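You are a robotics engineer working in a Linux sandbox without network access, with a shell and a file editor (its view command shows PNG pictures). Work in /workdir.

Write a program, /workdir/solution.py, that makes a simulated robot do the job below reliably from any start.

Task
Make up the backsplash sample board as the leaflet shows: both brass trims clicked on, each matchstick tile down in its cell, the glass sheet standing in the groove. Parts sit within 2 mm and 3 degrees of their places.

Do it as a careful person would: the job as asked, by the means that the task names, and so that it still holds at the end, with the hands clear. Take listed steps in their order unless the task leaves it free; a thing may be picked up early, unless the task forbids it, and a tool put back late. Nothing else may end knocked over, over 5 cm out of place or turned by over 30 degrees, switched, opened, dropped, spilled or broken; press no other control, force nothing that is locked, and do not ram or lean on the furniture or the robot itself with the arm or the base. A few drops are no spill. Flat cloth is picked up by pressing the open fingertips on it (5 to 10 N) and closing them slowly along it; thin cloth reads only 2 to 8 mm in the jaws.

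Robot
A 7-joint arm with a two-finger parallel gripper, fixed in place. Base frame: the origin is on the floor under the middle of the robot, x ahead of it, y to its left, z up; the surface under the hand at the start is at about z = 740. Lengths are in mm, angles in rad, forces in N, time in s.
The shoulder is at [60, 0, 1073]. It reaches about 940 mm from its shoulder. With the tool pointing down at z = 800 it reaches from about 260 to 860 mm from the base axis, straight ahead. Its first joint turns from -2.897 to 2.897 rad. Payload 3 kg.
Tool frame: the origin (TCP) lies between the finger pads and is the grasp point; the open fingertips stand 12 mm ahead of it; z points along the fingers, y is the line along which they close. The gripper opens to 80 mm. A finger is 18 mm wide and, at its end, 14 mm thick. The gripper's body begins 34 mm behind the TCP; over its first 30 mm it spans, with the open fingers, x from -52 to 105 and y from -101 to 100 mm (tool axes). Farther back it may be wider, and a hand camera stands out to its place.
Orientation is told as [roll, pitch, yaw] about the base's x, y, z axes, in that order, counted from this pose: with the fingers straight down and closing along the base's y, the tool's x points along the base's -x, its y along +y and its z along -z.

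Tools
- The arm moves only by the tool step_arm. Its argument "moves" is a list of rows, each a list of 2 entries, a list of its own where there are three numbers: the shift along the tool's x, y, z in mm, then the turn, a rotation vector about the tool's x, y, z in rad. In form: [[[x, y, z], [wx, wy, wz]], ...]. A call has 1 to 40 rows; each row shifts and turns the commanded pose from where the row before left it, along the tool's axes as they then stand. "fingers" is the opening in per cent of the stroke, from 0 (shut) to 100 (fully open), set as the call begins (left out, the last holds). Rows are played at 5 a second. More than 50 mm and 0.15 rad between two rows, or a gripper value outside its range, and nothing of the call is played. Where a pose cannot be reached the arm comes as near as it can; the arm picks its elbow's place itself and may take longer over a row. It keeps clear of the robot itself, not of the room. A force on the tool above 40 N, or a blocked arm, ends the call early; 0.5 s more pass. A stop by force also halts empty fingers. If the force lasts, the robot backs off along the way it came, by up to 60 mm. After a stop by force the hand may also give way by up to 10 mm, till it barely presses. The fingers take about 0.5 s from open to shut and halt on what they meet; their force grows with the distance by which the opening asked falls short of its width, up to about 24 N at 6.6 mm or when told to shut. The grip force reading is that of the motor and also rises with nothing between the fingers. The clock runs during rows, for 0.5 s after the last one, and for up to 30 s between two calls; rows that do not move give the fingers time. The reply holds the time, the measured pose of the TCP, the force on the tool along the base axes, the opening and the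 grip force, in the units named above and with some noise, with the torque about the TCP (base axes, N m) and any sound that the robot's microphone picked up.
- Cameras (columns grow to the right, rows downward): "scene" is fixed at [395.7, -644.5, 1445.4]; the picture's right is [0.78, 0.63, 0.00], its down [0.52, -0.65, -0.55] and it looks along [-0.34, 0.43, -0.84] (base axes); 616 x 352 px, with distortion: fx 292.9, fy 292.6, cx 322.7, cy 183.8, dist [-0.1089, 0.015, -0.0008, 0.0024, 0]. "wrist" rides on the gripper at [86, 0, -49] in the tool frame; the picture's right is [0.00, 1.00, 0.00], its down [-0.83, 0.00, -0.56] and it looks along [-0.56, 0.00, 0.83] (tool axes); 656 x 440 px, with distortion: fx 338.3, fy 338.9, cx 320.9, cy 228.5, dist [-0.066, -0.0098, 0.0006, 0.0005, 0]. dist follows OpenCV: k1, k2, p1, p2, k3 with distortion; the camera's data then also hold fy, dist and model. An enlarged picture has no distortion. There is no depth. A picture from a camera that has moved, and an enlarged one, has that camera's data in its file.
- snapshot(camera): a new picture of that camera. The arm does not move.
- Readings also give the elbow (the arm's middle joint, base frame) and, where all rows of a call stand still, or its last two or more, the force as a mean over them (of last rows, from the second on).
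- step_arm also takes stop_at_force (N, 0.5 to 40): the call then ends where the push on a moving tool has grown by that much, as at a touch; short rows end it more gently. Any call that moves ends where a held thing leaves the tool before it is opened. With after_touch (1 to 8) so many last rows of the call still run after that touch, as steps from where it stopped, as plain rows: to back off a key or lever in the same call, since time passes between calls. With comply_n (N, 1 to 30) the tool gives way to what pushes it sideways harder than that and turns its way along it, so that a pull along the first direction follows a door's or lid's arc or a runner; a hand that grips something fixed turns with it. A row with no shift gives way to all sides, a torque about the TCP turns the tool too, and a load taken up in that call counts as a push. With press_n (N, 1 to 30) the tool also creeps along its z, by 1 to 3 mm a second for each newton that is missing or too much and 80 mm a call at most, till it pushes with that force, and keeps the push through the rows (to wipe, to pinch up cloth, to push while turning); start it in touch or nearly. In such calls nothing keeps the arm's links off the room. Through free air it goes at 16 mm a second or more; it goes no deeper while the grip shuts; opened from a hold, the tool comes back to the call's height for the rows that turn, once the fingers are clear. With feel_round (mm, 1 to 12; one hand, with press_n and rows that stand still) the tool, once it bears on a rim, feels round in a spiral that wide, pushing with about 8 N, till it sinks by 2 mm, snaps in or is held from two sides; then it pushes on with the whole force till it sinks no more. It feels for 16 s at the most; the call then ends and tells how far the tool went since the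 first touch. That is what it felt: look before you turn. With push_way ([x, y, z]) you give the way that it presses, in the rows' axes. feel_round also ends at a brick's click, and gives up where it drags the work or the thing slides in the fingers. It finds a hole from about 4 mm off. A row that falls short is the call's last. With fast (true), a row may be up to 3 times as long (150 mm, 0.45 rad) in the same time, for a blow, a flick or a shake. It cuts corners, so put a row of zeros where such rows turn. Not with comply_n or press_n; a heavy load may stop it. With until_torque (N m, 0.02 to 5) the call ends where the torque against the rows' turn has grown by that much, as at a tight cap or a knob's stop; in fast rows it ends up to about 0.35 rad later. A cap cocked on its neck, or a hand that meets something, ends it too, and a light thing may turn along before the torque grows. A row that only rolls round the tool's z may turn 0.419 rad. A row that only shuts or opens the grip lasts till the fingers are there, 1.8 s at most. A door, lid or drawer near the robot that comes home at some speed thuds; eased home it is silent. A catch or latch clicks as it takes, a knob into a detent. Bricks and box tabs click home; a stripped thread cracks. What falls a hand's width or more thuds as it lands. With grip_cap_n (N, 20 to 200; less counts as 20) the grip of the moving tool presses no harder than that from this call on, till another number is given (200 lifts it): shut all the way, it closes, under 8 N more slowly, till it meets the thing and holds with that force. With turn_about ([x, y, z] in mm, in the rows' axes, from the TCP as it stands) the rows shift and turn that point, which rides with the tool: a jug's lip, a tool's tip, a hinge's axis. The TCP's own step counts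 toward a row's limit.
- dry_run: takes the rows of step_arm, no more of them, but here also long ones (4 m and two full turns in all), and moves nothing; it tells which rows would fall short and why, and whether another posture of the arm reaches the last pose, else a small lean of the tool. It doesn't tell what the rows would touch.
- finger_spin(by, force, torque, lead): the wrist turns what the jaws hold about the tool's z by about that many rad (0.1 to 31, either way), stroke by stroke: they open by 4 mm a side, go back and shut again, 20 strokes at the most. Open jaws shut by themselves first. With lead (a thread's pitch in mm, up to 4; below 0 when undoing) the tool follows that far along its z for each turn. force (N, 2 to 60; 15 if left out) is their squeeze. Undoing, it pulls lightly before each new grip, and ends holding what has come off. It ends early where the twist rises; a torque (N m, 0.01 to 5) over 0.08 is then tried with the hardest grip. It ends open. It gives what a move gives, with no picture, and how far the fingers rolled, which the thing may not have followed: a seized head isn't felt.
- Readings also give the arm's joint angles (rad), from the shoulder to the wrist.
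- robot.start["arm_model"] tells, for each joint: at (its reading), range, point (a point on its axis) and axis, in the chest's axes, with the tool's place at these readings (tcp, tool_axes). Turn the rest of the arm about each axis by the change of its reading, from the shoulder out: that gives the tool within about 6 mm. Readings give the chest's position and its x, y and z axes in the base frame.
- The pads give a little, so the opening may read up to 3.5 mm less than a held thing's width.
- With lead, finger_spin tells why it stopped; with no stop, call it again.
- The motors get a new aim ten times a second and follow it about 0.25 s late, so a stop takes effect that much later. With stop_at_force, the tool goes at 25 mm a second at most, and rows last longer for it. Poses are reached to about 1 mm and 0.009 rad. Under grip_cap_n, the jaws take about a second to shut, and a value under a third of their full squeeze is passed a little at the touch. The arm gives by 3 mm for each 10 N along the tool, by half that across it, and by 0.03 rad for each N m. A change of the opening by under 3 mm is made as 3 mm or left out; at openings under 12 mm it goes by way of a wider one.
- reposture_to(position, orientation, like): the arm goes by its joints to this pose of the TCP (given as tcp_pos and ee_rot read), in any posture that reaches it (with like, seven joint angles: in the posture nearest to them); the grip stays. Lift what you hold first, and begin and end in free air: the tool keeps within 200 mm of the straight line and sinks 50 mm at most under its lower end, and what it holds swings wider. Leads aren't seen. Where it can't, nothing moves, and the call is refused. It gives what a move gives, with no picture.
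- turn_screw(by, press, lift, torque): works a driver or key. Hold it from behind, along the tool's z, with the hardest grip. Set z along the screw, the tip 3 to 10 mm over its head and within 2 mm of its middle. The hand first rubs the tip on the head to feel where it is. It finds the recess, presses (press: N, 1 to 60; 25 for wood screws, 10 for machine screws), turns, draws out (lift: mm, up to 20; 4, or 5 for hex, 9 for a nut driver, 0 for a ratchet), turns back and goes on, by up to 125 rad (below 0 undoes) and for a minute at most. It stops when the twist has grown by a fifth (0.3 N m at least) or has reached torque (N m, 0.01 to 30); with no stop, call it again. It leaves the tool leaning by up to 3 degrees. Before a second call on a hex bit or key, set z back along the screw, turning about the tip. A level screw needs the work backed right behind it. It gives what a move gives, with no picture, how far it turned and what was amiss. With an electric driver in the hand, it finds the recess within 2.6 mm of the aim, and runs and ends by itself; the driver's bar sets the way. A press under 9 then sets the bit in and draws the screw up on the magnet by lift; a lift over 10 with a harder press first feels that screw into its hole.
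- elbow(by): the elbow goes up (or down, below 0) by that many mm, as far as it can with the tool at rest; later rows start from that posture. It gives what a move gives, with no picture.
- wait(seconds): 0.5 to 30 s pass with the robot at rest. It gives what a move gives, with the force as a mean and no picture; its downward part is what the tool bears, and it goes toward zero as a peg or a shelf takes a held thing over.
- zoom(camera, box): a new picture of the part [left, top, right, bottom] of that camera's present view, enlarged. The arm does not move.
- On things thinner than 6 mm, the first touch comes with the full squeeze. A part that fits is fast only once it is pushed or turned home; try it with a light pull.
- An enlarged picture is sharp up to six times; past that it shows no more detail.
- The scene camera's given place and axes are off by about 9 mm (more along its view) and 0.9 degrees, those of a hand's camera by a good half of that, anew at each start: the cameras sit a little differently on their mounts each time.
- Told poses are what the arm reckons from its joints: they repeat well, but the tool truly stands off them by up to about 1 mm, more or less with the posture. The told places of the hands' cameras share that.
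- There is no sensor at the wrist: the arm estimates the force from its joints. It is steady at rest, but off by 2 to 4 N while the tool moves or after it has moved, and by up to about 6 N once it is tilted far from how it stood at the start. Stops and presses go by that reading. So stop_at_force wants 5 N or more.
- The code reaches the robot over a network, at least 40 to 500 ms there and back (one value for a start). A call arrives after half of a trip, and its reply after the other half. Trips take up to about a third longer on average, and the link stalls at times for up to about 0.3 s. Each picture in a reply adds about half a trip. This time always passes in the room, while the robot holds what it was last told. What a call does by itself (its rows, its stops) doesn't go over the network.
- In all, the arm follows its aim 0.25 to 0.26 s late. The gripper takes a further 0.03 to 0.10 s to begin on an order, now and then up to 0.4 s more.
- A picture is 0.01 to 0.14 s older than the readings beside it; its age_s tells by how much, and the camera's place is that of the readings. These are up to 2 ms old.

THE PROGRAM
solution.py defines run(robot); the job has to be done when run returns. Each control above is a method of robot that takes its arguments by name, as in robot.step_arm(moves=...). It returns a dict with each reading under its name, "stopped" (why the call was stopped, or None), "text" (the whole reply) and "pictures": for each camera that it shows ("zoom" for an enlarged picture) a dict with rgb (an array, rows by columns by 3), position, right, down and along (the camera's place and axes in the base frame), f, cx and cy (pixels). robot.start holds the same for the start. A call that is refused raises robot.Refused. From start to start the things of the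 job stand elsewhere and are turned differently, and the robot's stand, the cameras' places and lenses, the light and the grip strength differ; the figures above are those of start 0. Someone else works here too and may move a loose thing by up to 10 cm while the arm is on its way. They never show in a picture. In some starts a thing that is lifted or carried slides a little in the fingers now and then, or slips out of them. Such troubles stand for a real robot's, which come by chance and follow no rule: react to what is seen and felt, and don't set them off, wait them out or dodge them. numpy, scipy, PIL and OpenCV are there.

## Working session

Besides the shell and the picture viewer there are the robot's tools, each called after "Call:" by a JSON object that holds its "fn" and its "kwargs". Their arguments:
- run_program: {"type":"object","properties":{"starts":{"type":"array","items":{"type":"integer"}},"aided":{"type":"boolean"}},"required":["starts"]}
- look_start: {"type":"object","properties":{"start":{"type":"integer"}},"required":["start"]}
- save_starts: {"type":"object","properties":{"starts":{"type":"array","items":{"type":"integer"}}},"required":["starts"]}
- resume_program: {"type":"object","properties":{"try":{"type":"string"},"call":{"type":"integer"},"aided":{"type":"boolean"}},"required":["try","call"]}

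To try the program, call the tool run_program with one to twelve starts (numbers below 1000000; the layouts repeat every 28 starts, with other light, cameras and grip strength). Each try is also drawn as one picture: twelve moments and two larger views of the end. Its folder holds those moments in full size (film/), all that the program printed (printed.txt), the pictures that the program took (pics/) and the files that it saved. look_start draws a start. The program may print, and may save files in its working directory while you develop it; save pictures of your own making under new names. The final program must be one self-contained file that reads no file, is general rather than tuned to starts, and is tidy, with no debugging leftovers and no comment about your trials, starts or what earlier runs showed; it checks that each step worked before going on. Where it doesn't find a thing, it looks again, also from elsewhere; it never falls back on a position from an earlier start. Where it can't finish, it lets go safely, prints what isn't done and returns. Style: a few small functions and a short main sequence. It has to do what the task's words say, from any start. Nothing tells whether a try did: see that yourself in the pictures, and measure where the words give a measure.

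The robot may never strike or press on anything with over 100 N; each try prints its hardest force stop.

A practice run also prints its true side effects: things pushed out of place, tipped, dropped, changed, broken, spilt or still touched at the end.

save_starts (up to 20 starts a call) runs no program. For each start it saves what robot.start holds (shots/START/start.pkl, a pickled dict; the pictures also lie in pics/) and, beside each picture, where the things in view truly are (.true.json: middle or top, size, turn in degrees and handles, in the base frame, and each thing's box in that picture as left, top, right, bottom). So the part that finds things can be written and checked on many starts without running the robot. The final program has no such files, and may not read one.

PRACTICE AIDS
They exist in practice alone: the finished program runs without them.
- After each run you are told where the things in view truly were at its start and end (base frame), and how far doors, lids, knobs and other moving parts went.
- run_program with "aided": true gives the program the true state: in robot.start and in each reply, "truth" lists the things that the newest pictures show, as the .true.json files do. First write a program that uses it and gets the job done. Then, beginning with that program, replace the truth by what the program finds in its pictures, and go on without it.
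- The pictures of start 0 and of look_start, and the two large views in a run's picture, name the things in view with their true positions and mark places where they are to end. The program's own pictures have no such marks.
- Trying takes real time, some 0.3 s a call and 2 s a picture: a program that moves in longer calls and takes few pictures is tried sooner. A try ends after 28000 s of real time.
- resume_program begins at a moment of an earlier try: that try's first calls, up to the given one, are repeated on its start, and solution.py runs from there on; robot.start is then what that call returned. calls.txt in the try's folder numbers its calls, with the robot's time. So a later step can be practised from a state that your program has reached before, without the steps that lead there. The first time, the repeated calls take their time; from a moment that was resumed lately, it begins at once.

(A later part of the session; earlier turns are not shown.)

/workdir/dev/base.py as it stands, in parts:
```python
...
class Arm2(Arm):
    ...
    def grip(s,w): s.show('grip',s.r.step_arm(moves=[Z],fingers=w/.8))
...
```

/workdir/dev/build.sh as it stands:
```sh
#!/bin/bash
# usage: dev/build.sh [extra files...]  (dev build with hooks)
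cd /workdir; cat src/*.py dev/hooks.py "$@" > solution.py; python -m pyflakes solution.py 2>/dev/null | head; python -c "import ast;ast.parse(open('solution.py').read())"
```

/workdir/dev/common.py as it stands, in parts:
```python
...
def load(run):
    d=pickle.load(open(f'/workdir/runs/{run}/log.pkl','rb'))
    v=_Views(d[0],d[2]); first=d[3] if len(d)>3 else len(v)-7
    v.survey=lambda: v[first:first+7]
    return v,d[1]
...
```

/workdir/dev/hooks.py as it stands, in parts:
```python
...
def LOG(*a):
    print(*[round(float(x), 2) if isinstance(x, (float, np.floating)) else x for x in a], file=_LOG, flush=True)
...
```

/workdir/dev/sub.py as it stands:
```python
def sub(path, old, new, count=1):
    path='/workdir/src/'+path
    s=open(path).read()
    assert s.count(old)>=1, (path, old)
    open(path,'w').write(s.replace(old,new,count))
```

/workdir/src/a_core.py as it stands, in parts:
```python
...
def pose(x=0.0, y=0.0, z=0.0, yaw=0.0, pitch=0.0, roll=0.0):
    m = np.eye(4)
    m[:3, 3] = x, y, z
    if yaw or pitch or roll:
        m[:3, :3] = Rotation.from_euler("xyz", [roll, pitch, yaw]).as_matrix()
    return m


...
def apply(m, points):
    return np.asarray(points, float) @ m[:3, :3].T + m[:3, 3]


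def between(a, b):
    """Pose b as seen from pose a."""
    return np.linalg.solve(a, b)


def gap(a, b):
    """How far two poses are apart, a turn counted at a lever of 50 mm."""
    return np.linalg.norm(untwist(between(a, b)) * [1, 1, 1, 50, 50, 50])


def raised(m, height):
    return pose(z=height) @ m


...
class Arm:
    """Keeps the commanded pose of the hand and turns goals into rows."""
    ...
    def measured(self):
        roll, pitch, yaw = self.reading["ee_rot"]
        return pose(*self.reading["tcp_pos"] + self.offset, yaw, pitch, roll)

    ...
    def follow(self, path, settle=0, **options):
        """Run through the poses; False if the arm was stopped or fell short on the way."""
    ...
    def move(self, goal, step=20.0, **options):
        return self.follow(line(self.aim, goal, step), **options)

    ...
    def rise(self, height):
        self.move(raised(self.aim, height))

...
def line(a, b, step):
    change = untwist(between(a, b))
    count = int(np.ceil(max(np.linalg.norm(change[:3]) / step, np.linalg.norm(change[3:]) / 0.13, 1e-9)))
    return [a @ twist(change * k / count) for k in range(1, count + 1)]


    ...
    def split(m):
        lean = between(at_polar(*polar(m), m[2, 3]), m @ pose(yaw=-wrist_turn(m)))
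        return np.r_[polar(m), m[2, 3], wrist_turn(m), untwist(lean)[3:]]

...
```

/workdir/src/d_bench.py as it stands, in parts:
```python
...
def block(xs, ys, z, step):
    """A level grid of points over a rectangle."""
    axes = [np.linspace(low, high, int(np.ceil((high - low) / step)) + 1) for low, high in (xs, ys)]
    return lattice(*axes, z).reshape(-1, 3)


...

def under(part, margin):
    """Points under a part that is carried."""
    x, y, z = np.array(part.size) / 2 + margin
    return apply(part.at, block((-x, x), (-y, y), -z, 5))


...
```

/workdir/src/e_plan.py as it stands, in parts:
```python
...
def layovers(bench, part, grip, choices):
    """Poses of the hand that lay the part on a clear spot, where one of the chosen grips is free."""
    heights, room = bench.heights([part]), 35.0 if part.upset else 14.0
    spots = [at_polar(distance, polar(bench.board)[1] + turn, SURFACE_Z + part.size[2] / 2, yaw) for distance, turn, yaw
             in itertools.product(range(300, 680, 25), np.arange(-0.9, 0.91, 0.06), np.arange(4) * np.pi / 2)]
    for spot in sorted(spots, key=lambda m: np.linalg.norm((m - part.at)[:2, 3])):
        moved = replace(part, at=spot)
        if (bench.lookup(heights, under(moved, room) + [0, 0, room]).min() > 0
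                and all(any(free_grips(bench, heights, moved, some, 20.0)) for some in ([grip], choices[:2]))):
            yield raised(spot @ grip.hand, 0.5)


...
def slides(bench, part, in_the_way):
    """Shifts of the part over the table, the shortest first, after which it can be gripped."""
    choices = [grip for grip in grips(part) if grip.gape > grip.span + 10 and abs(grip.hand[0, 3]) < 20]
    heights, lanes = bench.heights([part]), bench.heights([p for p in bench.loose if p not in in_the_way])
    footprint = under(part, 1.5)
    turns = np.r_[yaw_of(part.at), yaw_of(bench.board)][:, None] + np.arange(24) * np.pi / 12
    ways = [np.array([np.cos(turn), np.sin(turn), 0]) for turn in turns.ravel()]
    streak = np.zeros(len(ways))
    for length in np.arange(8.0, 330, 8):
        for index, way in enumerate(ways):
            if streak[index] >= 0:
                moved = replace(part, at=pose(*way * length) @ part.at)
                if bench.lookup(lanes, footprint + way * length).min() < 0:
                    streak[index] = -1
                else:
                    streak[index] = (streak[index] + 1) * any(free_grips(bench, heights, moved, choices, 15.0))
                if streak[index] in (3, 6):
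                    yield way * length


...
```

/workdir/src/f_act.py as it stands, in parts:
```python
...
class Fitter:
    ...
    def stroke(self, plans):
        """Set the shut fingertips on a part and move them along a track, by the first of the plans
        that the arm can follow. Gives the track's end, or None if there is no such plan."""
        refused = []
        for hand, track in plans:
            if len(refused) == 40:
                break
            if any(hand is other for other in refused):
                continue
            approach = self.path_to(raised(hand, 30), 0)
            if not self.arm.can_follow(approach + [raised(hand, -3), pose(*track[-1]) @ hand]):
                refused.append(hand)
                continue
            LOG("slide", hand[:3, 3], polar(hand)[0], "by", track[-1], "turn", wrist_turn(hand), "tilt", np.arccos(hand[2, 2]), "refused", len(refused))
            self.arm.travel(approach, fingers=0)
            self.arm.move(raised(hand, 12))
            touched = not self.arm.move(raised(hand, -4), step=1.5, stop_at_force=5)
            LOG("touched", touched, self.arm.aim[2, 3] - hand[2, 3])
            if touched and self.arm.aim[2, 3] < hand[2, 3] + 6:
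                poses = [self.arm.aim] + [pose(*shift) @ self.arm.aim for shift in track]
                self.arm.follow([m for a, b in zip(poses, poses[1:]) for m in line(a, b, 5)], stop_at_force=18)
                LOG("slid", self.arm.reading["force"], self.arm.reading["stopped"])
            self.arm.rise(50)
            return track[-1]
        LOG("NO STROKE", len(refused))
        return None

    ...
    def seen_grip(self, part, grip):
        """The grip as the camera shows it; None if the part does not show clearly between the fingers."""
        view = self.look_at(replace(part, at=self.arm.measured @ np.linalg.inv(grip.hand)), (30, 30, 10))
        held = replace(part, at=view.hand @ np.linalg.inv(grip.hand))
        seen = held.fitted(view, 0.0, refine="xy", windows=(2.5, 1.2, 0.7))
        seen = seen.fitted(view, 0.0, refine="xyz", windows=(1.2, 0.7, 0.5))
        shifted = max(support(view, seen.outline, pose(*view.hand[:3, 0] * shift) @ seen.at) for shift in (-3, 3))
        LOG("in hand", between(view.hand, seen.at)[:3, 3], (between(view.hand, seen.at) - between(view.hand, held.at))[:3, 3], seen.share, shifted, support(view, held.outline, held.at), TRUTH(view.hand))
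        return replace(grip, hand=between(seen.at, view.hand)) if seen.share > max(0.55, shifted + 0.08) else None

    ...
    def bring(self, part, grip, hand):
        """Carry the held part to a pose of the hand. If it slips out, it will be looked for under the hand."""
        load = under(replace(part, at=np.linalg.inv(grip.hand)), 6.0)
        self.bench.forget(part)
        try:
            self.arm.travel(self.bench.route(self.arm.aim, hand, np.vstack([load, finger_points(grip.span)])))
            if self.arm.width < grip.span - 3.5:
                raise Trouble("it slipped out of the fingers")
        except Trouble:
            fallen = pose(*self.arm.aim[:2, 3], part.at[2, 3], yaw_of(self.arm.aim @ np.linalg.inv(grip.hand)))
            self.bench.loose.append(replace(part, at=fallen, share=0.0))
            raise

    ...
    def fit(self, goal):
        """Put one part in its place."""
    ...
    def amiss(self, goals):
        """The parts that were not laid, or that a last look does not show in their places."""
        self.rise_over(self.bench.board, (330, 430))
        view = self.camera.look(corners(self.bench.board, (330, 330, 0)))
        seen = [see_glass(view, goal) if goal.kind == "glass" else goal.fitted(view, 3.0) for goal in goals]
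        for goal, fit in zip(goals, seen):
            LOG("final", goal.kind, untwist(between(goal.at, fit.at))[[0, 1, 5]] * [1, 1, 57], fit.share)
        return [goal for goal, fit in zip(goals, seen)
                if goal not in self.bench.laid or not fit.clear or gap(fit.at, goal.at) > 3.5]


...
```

```bash
cd /workdir && cat runs/030_start15/log.txt | cut -c1-260; ls runs/030_start15/pics; python - <<'EOF'
import pickle
s=pickle.load(open('/workdir/shots/0/start.pkl','rb'))
m=s['arm_model']
print(m if not isinstance(m,dict) else {k:v for k,v in m.items()})
EOF
```

```text
[311.4 -60.1 777.5] [0.419, 0.159, -0.613, 2.911, 1.114, 0.475, 0.143] []
above [ 0.1  -1.    4.07] [0.2, -1.9, -0.6] [0.2, 0.17, 0.18] [0.405, 0.211, -0.585, 2.889, 1.189, 0.487, 0.082] None
free [ 12.2  -16.     4.07] [-0.4, -2.7, -1.0] [0.26, 0.1, 0.1] [0.38, 0.239, -0.607, 2.847, 1.136, 0.515, 0.094] None
back [ 0.4  -1.    4.27] [2.1, -3.6, -0.4] [0.44, 0.31, 0.21] [0.4, 0.211, -0.579, 2.889, 1.189, 0.485, 0.082] None
touch [ 0.1  -1.   -0.23] [1.7, -1.5, 1.0] [0.22, 0.24, 0.14] [0.393, 0.234, -0.565, 2.878, 1.222, 0.49, 0.054] stopped in row 5: the force on the tool changed by as much a
rub 0 [ 0.1  -1.   -0.33] [1.2, -0.9, 5.0] [0.2, 0.25, 0.14] [0.391, 0.236, -0.565, 2.878, 1.223, 0.49, 0.052] None
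rub 0.7 [ 0.8  -1.4  -0.33] [0.2, -0.5, 4.4] [0.08, 0.09, 0.14] [0.391, 0.237, -0.565, 2.875, 1.222, 0.492, 0.054] None
rub 1.4 [ 0.8  -1.4  -0.33] [0.1, -0.2, 5.1] [0.09, 0.12, 0.15] [0.391, 0.237, -0.565, 2.875, 1.222, 0.49, 0.054] None
rub 2.1 [ 1.2  -2.1  -0.13] [0.3, 1.2, 5.3] [0.03, 0.16, 0.11] [0.389, 0.237, -0.567, 2.875, 1.218, 0.494, 0.054] None
rub 3 [ 2.2  -2.4  -0.13] [-0.8, 0.1, 4.7] [0.11, 0.15, 0.12] [0.389, 0.239, -0.567, 2.871, 1.216, 0.494, 0.056] None
rub 4 [ 2.8  -3.6  -0.23] [-0.8, 0.5, 5.1] [0.06, 0.15, 0.2] [0.387, 0.241, -0.569, 2.869, 1.213, 0.496, 0.056] None
rub 5 [ 3.2  -4.3  -0.33] [-0.8, 0.9, 5.1] [-0.04, 0.16, 0.22] [0.386, 0.241, -0.571, 2.868, 1.211, 0.497, 0.056] None
rub 6 [ 4.4  -4.7  -0.23] [-1.3, -0.5, 5.1] [0.07, 0.13, 0.16] [0.386, 0.243, -0.571, 2.864, 1.208, 0.497, 0.059] None
rub 8 [ 5.4  -6.6  -0.33] [-0.5, 0.1, 4.9] [0.22, 0.13, 0.06] [0.382, 0.246, -0.574, 2.861, 1.201, 0.501, 0.059] None
rub 10 [ 6.8  -7.7  -0.13] [-1.7, -0.8, 5.0] [0.25, 0.16, 0.13] [0.38, 0.248, -0.576, 2.857, 1.194, 0.503, 0.065] None
405_scene.json
405_scene.png
406_wrist.json
406_wrist.png
418_scene.json
418_scene.png
419_wrist.json
419_wrist.png
{'at': [0.25395, -0.62064, 0.00367, 2.64871, 0.00314, 1.11265, 0.25639], 'range': [[-2.86234, 2.86234], [-1.72788, 1.72788], [-2.86234, 2.86234], [0.10472, 3.03687], [-2.86234, 2.86234], [-0.57596, 3.12414], [-3.64774, 2.07694]], 'point': [[60.0, 0.0, 0.0], [60.0, 0.0, 0.0], [-117.9, -46.2, 257.1], [-53.0, -29.0, 305.0], [315.5, 67.6, 209.5], [315.5, 67.6, 209.5], [400.8, 89.9, 102.6]], 'axis': [[0.0, 0.0, 1.0], [-0.2513, 0.9679, 0.0], [-0.5629, -0.1461, 0.8135], [-0.2541, 0.9672, -0.0021], [0.868, 0.2271, -0.4415], [-0.2527, 0.9675, 0.0008], [0.0007, 0.001, -1.0]], 'slides': [False, False, False, False, False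, False, False], 'tcp': [400.8, 90.0, 2.6], 'tool_axes': [[-1.0, 0.0009, -0.0007], [0.0009, 1.0, 0.001], [0.0007, 0.001, -1.0]]}
```

```bash
cd /workdir && cat > dev/exp11.py <<'EOF'

def _exp(robot):
    arm=Arm(robot)
    top=raised(arm.aim,764.73-arm.aim[2,3]); way=np.array([29.66,-37.74,0])/48
    def say(tag): LOG(tag,arm.measured[:3,3]-top[:3,3],arm.reading['force'],arm.reading['t'],str(arm.reading['stopped'])[:60])
    for rub,step,opt in [(1.2,5,dict(stop_at_force=18)),(1.2,5,{}),(1.2,2,dict(stop_at_force=18)),(1.2,2,{}),(0.5,5,dict(stop_at_force=18)),(1.2,1,dict(stop_at_force=18)),(2.5,5,dict(stop_at_force=18))]:
        LOG('---',rub,step,opt)
        for s in (1,-1):
            arm.move(raised(arm.aim,764.73-4-arm.aim[2,3]),step=1.5,stop_at_force=5); say('touch')
            a=raised(arm.aim,-rub)
            goal=raised(pose(*way*(20 if s>0 else 0))@top, a[2,3]-top[2,3])
            arm.follow([a]+line(a,goal,step),**opt); say('drag %d'%s)
            arm.rise(8)
_run=_exp
EOF
dev/build.sh dev/exp11.py
```

```text
(no output)
```

Call:
{"fn": "resume_program", "kwargs": {"try": "025_start15", "call": 356}}

```text
start 15: the program ran to its end; ended at 678 s after 42 calls; force stops 4, the hardest at 40 N; side effects: none; picture: runs/031_start15/film.png
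truly, at the start (base frame, mm): medium matchstick tile middle [699.0, 273.0, 745.0], turned 114.0 degrees; short matchstick tile middle [494.0, -337.0, 745.0], turned -32.0 degrees; medium matchstick tile middle [611.0, 335.0, 745.0], turned 28.0 degrees; long matchstick tile middle [314.0, 93.0, 745.0], turned 54.0 degrees; long matchstick tile middle [346.0, 318.0, 745.0], turned 150.0 degrees; short matchstick tile middle [711.0, 67.0, 745.0], turned -87.0 degrees; medium matchstick tile middle [563.0, -217.0, 745.0], turned 0.0 degrees; medium matchstick tile middle [435.0, -255.0, 745.0], turned 117.0 degrees; medium matchstick tile middle [401.0, 232.0, 745.0], turned 7.0 degrees; medium matchstick tile middle [560.0, 454.0, 745.0], turned -146.0 degrees; short matchstick tile middle [483.0, 336.0, 745.0], turned -21.0 degrees; long matchstick tile middle [601.0, 269.0, 745.0], turned -4.0 degrees; long matchstick tile middle [691.0, -340.0, 745.0], turned 165.0 degrees; short matchstick tile middle [409.0, 74.0, 745.0], turned 140.0 degrees; long matchstick tile middle [796.0, -134.0, 745.0], turned -138.0 degrees; short matchstick tile middle [295.0, -56.0, 745.0], turned -82.0 degrees
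truly, at the end (base frame, mm): medium matchstick tile middle [579.0, 165.0, 766.0], turned 90.0 degrees; short matchstick tile middle [580.0, 100.0, 766.0], turned 91.0 degrees; medium matchstick tile middle [579.0, 35.0, 766.0], turned 90.0 degrees; long matchstick tile middle [561.0, 152.0, 766.0], turned 90.0 degrees; long matchstick tile middle [485.0, 100.0, 766.0], turned 90.0 degrees; short matchstick tile middle [542.0, 178.0, 766.0], turned -90.0 degrees; medium matchstick tile middle [542.0, 113.0, 766.0], turned 89.0 degrees; medium matchstick tile middle [522.0, 87.0, 766.0], turned 90.0 degrees; medium matchstick tile middle [523.0, 165.0, 766.0], turned 90.0 degrees; medium matchstick tile middle [541.0, 35.0, 766.0], turned 90.0 degrees; short matchstick tile middle [523.0, 22.0, 766.0], turned -90.0 degrees; long matchstick tile middle [504.0, 152.0, 766.0], turned 90.0 degrees; long matchstick tile middle [504.0, 48.0, 766.0], turned -90.0 degrees; short matchstick tile middle [485.0, 178.0, 766.0], turned -90.0 degrees; long matchstick tile middle [561.0, 48.0, 766.0], turned -90.0 degrees; short matchstick tile middle [313.0, -64.0, 745.0], turned -82.0 degrees
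```

```bash
cd /workdir && grep -v EVENT runs/031_start15/log.txt | cut -c1-160
```

```text
--- 1.2 5 {'stop_at_force': 18}
touch [-0.5  -1.5   1.37] [-1.2, -3.8, 0.4] 605.8 stopped in row 11: the force on the tool passed its limit at
drag 1 [  7.9  -11.9   -0.13] [1.0, -1.9, -0.1] 608.1 stopped in row 6: the force on the tool passed its limit at 
touch [  7.7  -11.8   -0.13] [1.4, -0.9, 8.1] 611.0 stopped in row 8: the force on the tool changed by as much a
drag -1 [-0.7  -0.4  -0.33] [3.1, -2.7, 3.2] 612.5 None
--- 1.2 5 {}
touch [-0.9  -1.1  -0.13] [1.4, -2.2, 0.6] 615.3 stopped in row 7: the force on the tool changed by as much a
drag 1 [ 11.3  -16.6   -0.13] [-1.2, -0.3, 4.7] 617.1 None
touch [ 12.3  -17.    -0.13] [0.3, -2.4, 0.7] 620.1 stopped in row 8: the force on the tool changed by as much a
drag -1 [-0.7  -0.9  -0.23] [1.8, -5.2, 2.7] 621.9 None
--- 1.2 2 {'stop_at_force': 18}
touch [-0.9  -1.4  -0.13] [-0.6, -3.5, 0.6] 624.6 stopped in row 7: the force on the tool changed by as much a
drag 1 [  8.1  -12.    -0.03] [1.1, -3.1, 0.2] 627.3 stopped in row 11: the force on the tool passed its limit at
touch [  7.4  -11.3   -0.03] [2.4, -1.5, 0.2] 630.3 stopped in row 8: the force on the tool changed by as much a
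drag -1 [-1.1  -0.4  -0.33] [1.9, -4.0, 4.4] 632.7 None
--- 1.2 2 {}
touch [-1.5  -0.1   0.17] [3.1, -2.9, 1.0] 635.6 stopped in row 7: the force on the tool changed by as much a
drag 1 [ 10.3  -15.2   -0.33] [-3.2, 1.6, 8.3] 638.6 None
touch [ 10.4  -15.8    0.07] [1.1, -2.3, -0.3] 641.3 stopped in row 6: the force on the tool changed by as much a
drag -1 [-0.6  -0.7  -0.53] [1.5, -4.4, 4.0] 644.3 None
--- 0.5 5 {'stop_at_force': 18}
touch [-1.5  -0.1  -0.03] [1.5, -3.7, 4.9] 647.1 stopped in row 7: the force on the tool changed by as much a
drag 1 [ 11.   -16.1   -0.23] [0.8, -0.1, 2.0] 648.9 None
touch [ 10.6  -15.9   -0.13] [0.9, -1.6, 1.9] 651.7 stopped in row 7: the force on the tool changed by as much a
drag -1 [-1.1  -0.8  -0.43] [1.9, -5.3, 3.4] 653.5 None
--- 1.2 1 {'stop_at_force': 18}
touch [-2.1  -0.6  -0.13] [1.6, -2.4, 0.6] 656.4 stopped in row 7: the force on the tool changed by as much a
drag 1 [ 11.5  -16.3   -0.23] [-0.8, 0.1, 5.0] 661.4 None
touch [ 11.4  -16.5   -0.03] [1.7, -3.0, 2.3] 664.2 stopped in row 7: the force on the tool changed by as much a
drag -1 [-1.5  -1.   -0.33] [1.2, -5.0, 4.7] 669.2 None
--- 2.5 5 {'stop_at_force': 18}
touch [-1.8  -0.6  -0.13] [0.1, -2.0, 3.2] 671.9 stopped in row 7: the force on the tool changed by as much a
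drag 1 [ 1.9  -4.7  -0.33] [1.8, -3.7, 1.0] 673.3 stopped in row 4: the force on the tool passed its limit at 
touch [ 1.6  -4.2  -0.23] [1.5, -2.2, 1.3] 676.2 stopped in row 8: the force on the tool changed by as much a
drag -1 [ 0.4  -1.5  -0.33] [1.3, -6.9, 9.4] 677.4 None
```

```bash
cd /workdir && cat > dev/exp11.py <<'EOF'

def _exp(robot):
    arm=Arm(robot)
    top=raised(arm.aim,764.73-arm.aim[2,3]); way=np.array([29.66,-37.74,0])/48
    def say(tag): LOG(tag,arm.measured[:3,3]-top[:3,3],arm.reading['force'],str(arm.reading['stopped'])[:50])
    for rub,step,opt in [(1.2,5,{}),(0.5,5,dict(stop_at_force=18)),(0.5,5,{}),(1.2,5,dict(stop_at_force=18)),(1.2,2,{})]:
        LOG('---',rub,step,opt)
        arm.move(raised(arm.aim,764.73-4-arm.aim[2,3]),step=1.5,stop_at_force=5); say('touch')
        a=raised(arm.aim,-rub)
        for s in (1,-1)*4:
            goal=raised(pose(*way*(25 if s>0 else 0))@top, a[2,3]-top[2,3])
            a=raised(arm.aim,a[2,3]-arm.aim[2,3])
            arm.follow([a]+line(a,goal,step),**opt); say('drag %d'%s)
        arm.rise(8)
_run=_exp
EOF
dev/build.sh dev/exp11.py
```

```text
(no output)
```

Call:
{"fn": "resume_program", "kwargs": {"try": "025_start15", "call": 356}}

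```text
start 15: the program ran to its end; ended at 705 s after 50 calls; force stops 3, the hardest at 40 N; side effects: none; picture: runs/032_start15/film.png
truly, at the start (base frame, mm): medium matchstick tile middle [699.0, 273.0, 745.0], turned 114.0 degrees; short matchstick tile middle [494.0, -337.0, 745.0], turned -32.0 degrees; medium matchstick tile middle [611.0, 335.0, 745.0], turned 28.0 degrees; long matchstick tile middle [314.0, 93.0, 745.0], turned 54.0 degrees; long matchstick tile middle [346.0, 318.0, 745.0], turned 150.0 degrees; short matchstick tile middle [711.0, 67.0, 745.0], turned -87.0 degrees; medium matchstick tile middle [563.0, -217.0, 745.0], turned 0.0 degrees; medium matchstick tile middle [435.0, -255.0, 745.0], turned 117.0 degrees; medium matchstick tile middle [401.0, 232.0, 745.0], turned 7.0 degrees; medium matchstick tile middle [560.0, 454.0, 745.0], turned -146.0 degrees; short matchstick tile middle [483.0, 336.0, 745.0], turned -21.0 degrees; long matchstick tile middle [601.0, 269.0, 745.0], turned -4.0 degrees; long matchstick tile middle [691.0, -340.0, 745.0], turned 165.0 degrees; short matchstick tile middle [409.0, 74.0, 745.0], turned 140.0 degrees; long matchstick tile middle [796.0, -134.0, 745.0], turned -138.0 degrees; short matchstick tile middle [295.0, -56.0, 745.0], turned -82.0 degrees
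truly, at the end (base frame, mm): medium matchstick tile middle [579.0, 165.0, 766.0], turned 90.0 degrees; short matchstick tile middle [580.0, 100.0, 766.0], turned 91.0 degrees; medium matchstick tile middle [579.0, 35.0, 766.0], turned 90.0 degrees; long matchstick tile middle [561.0, 152.0, 766.0], turned 90.0 degrees; long matchstick tile middle [485.0, 100.0, 766.0], turned 90.0 degrees; short matchstick tile middle [542.0, 178.0, 766.0], turned -90.0 degrees; medium matchstick tile middle [542.0, 113.0, 766.0], turned 89.0 degrees; medium matchstick tile middle [522.0, 87.0, 766.0], turned 90.0 degrees; medium matchstick tile middle [523.0, 165.0, 766.0], turned 90.0 degrees; medium matchstick tile middle [541.0, 35.0, 766.0], turned 90.0 degrees; short matchstick tile middle [523.0, 22.0, 766.0], turned -90.0 degrees; long matchstick tile middle [504.0, 152.0, 766.0], turned 90.0 degrees; long matchstick tile middle [504.0, 48.0, 766.0], turned -90.0 degrees; short matchstick tile middle [485.0, 178.0, 766.0], turned -90.0 degrees; long matchstick tile middle [561.0, 48.0, 766.0], turned -90.0 degrees; short matchstick tile middle [314.0, -71.0, 745.0], turned -84.0 degrees
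```

```bash
cd /workdir && grep -v EVENT runs/032_start15/log.txt | cut -c1-120
```

```text
--- 1.2 5 {}
touch [-0.5  -1.5   1.37] [-1.2, -3.8, 0.4] stopped in row 11: the force on the tool passed it
drag 1 [ 15.4  -20.3   -0.33] [-0.2, 0.3, 5.1] None
drag -1 [ 0.3  -1.5  -0.23] [3.8, -1.9, 5.5] None
drag 1 [ 2.5  -5.    0.07] [-0.1, -0.6, 0.3] stopped in row 4: the force on the tool passed its
drag -1 [-0.6  -0.6  -0.23] [1.9, -1.6, 1.1] None
drag 1 [ 14.7  -20.5   -0.03] [0.9, -2.0, -0.1] None
drag -1 [-0.5  -0.4   0.07] [0.8, -3.2, -1.0] None
drag 1 [ 14.5  -20.4    0.07] [-1.7, -1.2, -2.7] None
drag -1 [-0.8  -0.3   0.07] [0.8, -3.5, 0.0] None
--- 0.5 5 {'stop_at_force': 18}
touch [-0.8  -0.1  -0.03] [1.2, -4.3, 0.7] stopped in row 7: the force on the tool changed by
drag 1 [ 14.9  -20.1   -0.43] [-0.2, -0.4, 5.1] None
drag -1 [-1.4  -0.5  -0.03] [2.6, -3.3, 0.6] None
drag 1 [ 14.8  -20.    -0.33] [-0.1, 1.6, 4.0] None
drag -1 [-0.4  -1.1  -0.23] [2.6, -4.4, 4.9] None
drag 1 [  9.1  -14.2   -0.03] [1.9, -3.7, 0.2] stopped in row 7: the force on the tool changed by
drag -1 [-1.4  -0.2  -0.23] [0.6, -2.2, 6.4] None
drag 1 [ 3.1  -5.2  -0.03] [1.1, -3.9, 0.3] stopped in row 4: the force on the tool changed by
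drag -1 [-0.6  -1.1  -0.03] [2.6, -5.3, 3.6] None
--- 0.5 5 {}
touch [-1.2  -0.4  -0.13] [1.1, -2.5, -0.5] stopped in row 7: the force on the tool changed by
drag 1 [ 14.4  -19.9   -0.13] [-2.4, 0.8, 3.8] None
drag -1 [-1.   -1.3  -0.53] [3.7, -4.3, 5.3] None
drag 1 [ 14.6  -19.5   -0.53] [-0.4, 1.7, 5.3] None
drag -1 [-0.9  -1.1  -0.03] [2.4, -2.4, 0.3] None
drag 1 [ 14.3  -20.2   -0.43] [-3.2, -0.6, 5.7] None
drag -1 [-0.8  -1.   -0.23] [1.4, -4.2, 6.6] None
drag 1 [ 14.5  -19.6   -0.23] [-0.5, -0.3, 5.1] None
drag -1 [-1.3  -1.   -0.03] [2.6, -4.0, 1.4] None
--- 1.2 5 {'stop_at_force': 18}
touch [-1.1  -0.8   0.07] [1.1, -3.2, 0.1] stopped in row 7: the force on the tool changed by
drag 1 [ 12.6  -17.9   -0.13] [1.1, -1.7, 4.9] stopped in row 7: the force on the tool changed by
drag -1 [-0.1  -1.7  -0.23] [4.0, -7.3, 8.6] None
drag 1 [ 3.3  -5.9  -0.33] [-0.1, -2.4, 5.6] stopped in row 5: the force on the tool changed by
drag -1 [-0.3  -2.1  -0.33] [3.8, -6.9, 8.5] None
drag 1 [ 3.3  -6.2  -0.13] [0.3, -2.2, -0.2] stopped in row 4: the force on the tool passed its
drag -1 [-0.8  -0.1  -0.03] [1.5, -3.9, -0.3] None
drag 1 [ 14.4  -19.8   -0.23] [-0.7, -0.1, 4.1] None
drag -1 [-1.1  -0.1  -0.13] [2.6, -5.0, -0.8] None
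--- 1.2 2 {}
touch [-1.1  -0.5  -0.23] [1.4, -4.4, 3.6] stopped in row 8: the force on the tool changed by
drag 1 [ 15.1  -20.    -0.23] [1.0, -1.2, 4.2] None
drag -1 [-0.2  -0.9  -0.43] [2.4, -4.5, 3.2] None
drag 1 [ 15.3  -20.    -0.33] [-2.4, 1.7, 5.1] None
drag -1 [-0.3  -1.4  -0.43] [2.5, -4.1, 4.2] None
drag 1 [ 15.2  -20.2   -0.43] [-2.2, 1.2, 4.8] None
drag -1 [-0.8  -1.1  -0.43] [3.2, -4.8, 2.9] None
drag 1 [ 14.8  -19.7   -0.43] [-1.7, 0.2, 4.9] None
drag -1 [-0.4  -1.7  -0.43] [2.5, -4.5, 4.4] None
```

```bash
cd /workdir && cp -r src dev/src_ctx6 && python - <<'EOF'
exec(open('dev/sub.py').read())
sub('d_bench.py','''def under(part, margin):
    """Points under a part that is carried."""
    x, y, z = np.array(part.size) / 2 + margin
    return apply(part.at, block((-x, x), (-y, y), -z, 5))''','''def under(part, margin, lift=0.0):
    """Points on a part's underside and a margin round it."""
    x, y, z = np.array(part.size) / 2 + (margin, margin, -lift)
    return apply(part.at, block((-x, x), (-y, y), -z, 5))''')
sub('e_plan.py','under(moved, room) + [0, 0, room]','under(moved, room)')
sub('e_plan.py','footprint = under(part, 1.5)','footprint = under(part, 1.5, 1.0)')
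sub('f_act.py','under(replace(part, at=np.linalg.inv(grip.hand)), 6.0)','under(replace(part, at=np.linalg.inv(grip.hand)), 6.0, -6.0)')
sub('f_act.py','line(a, b, 5)], stop_at_force=18)','line(a, b, 2)])')
sub('f_act.py','''        return replace(grip, hand=between(seen.at, view.hand)) if seen.share > max(0.55, shifted + 0.08) else None''',
'''        sure = seen.share > shifted + 0.08 or gap(seen.at, held.at) < 1.5
        return replace(grip, hand=between(seen.at, view.hand)) if sure and seen.share > 0.55 else None''')
EOF
grep -h "^final" runs/025_*/log.txt runs/029_*/log.txt | awk '{k=$2; s=$NF; print k, s}' | sort -k1,1 -k2,2n | awk '{a[$1]=a[$1]" "$2} END{for(k in a) print k, substr(a[k],1,90)}'
grep -h "^in hand" runs/029_*/log.txt | cut -c1-120 | python3 -c "
import sys,re
import numpy as np
for l in sys.stdin:
    v=[float(x) for x in re.findall(r'-?\d+\.?\d*(?:e-?\d+)?',l.split('|')[0])]
    if v[6]<max(.55,v[7]+.08): print(v[3:9], round(np.linalg.norm(v[3:6]),2))
"
```

```text
grey  0.59 0.64 0.64 0.73 0.75 0.77 0.77 0.77 0.8 0.84 0.84 0.86 0.89 0.89 0.89 0.89 0.89 0.91 
white  0.55 0.55 0.57 0.59 0.61 0.64 0.66 0.7 0.73 0.73 0.75 0.77 0.77 0.8 0.8 0.8 0.82 0.82 0.8
glass  0.97 0.97 0.98 0.98 0.98 0.98 0.98 0.98 1.0 1.0 1.0
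teal  0.61 0.64 0.75 0.75 0.75 0.8 0.8 0.82 0.82 0.82 0.82 0.86 0.89 0.89 0.91 0.91 0.93 0.93 0
brass  0.5 0.61 0.71 0.71 0.71 0.75 0.77 0.79 0.8 0.8 0.82 0.82 0.84 0.84 0.86 0.86 0.89 0.89 0.
blue  0.59 0.64 0.7 0.8 0.8 0.86 0.86 0.86 0.89 0.89 0.89 0.89 0.91 0.91 0.93 0.95 0.95 0.95 0.
[-0.76, -0.3, 0.58, 0.75, 0.82, 0.95] 1.0
[0.16, -0.06, -1.41, 0.82, 0.78, 0.72] 1.42
[-0.64, 0.11, -0.9, 0.86, 0.8, 0.59] 1.11
[0.22, 0.23, 0.37, 0.89, 0.94, 1.0] 0.49
[0.46, 0.15, 0.48, 0.94, 0.97, 1.0] 0.68
[0.12, 0.08, -0.14, 0.9, 0.91, 0.93] 0.2
[-1.79, -0.31, 0.52, 0.83, 0.86, 0.67] 1.89
```

```bash
cd /workdir && python - <<'EOF'
exec(open('dev/sub.py').read())
sub('f_act.py','if goal not in self.bench.laid or not fit.clear or gap(fit.at, goal.at) > 3.5]','if goal not in self.bench.laid or fit.share < 0.35 or gap(fit.at, goal.at) > 3.5]')
EOF
dev/build.sh; grep -c INJECT solution.py
```

```text
0
```

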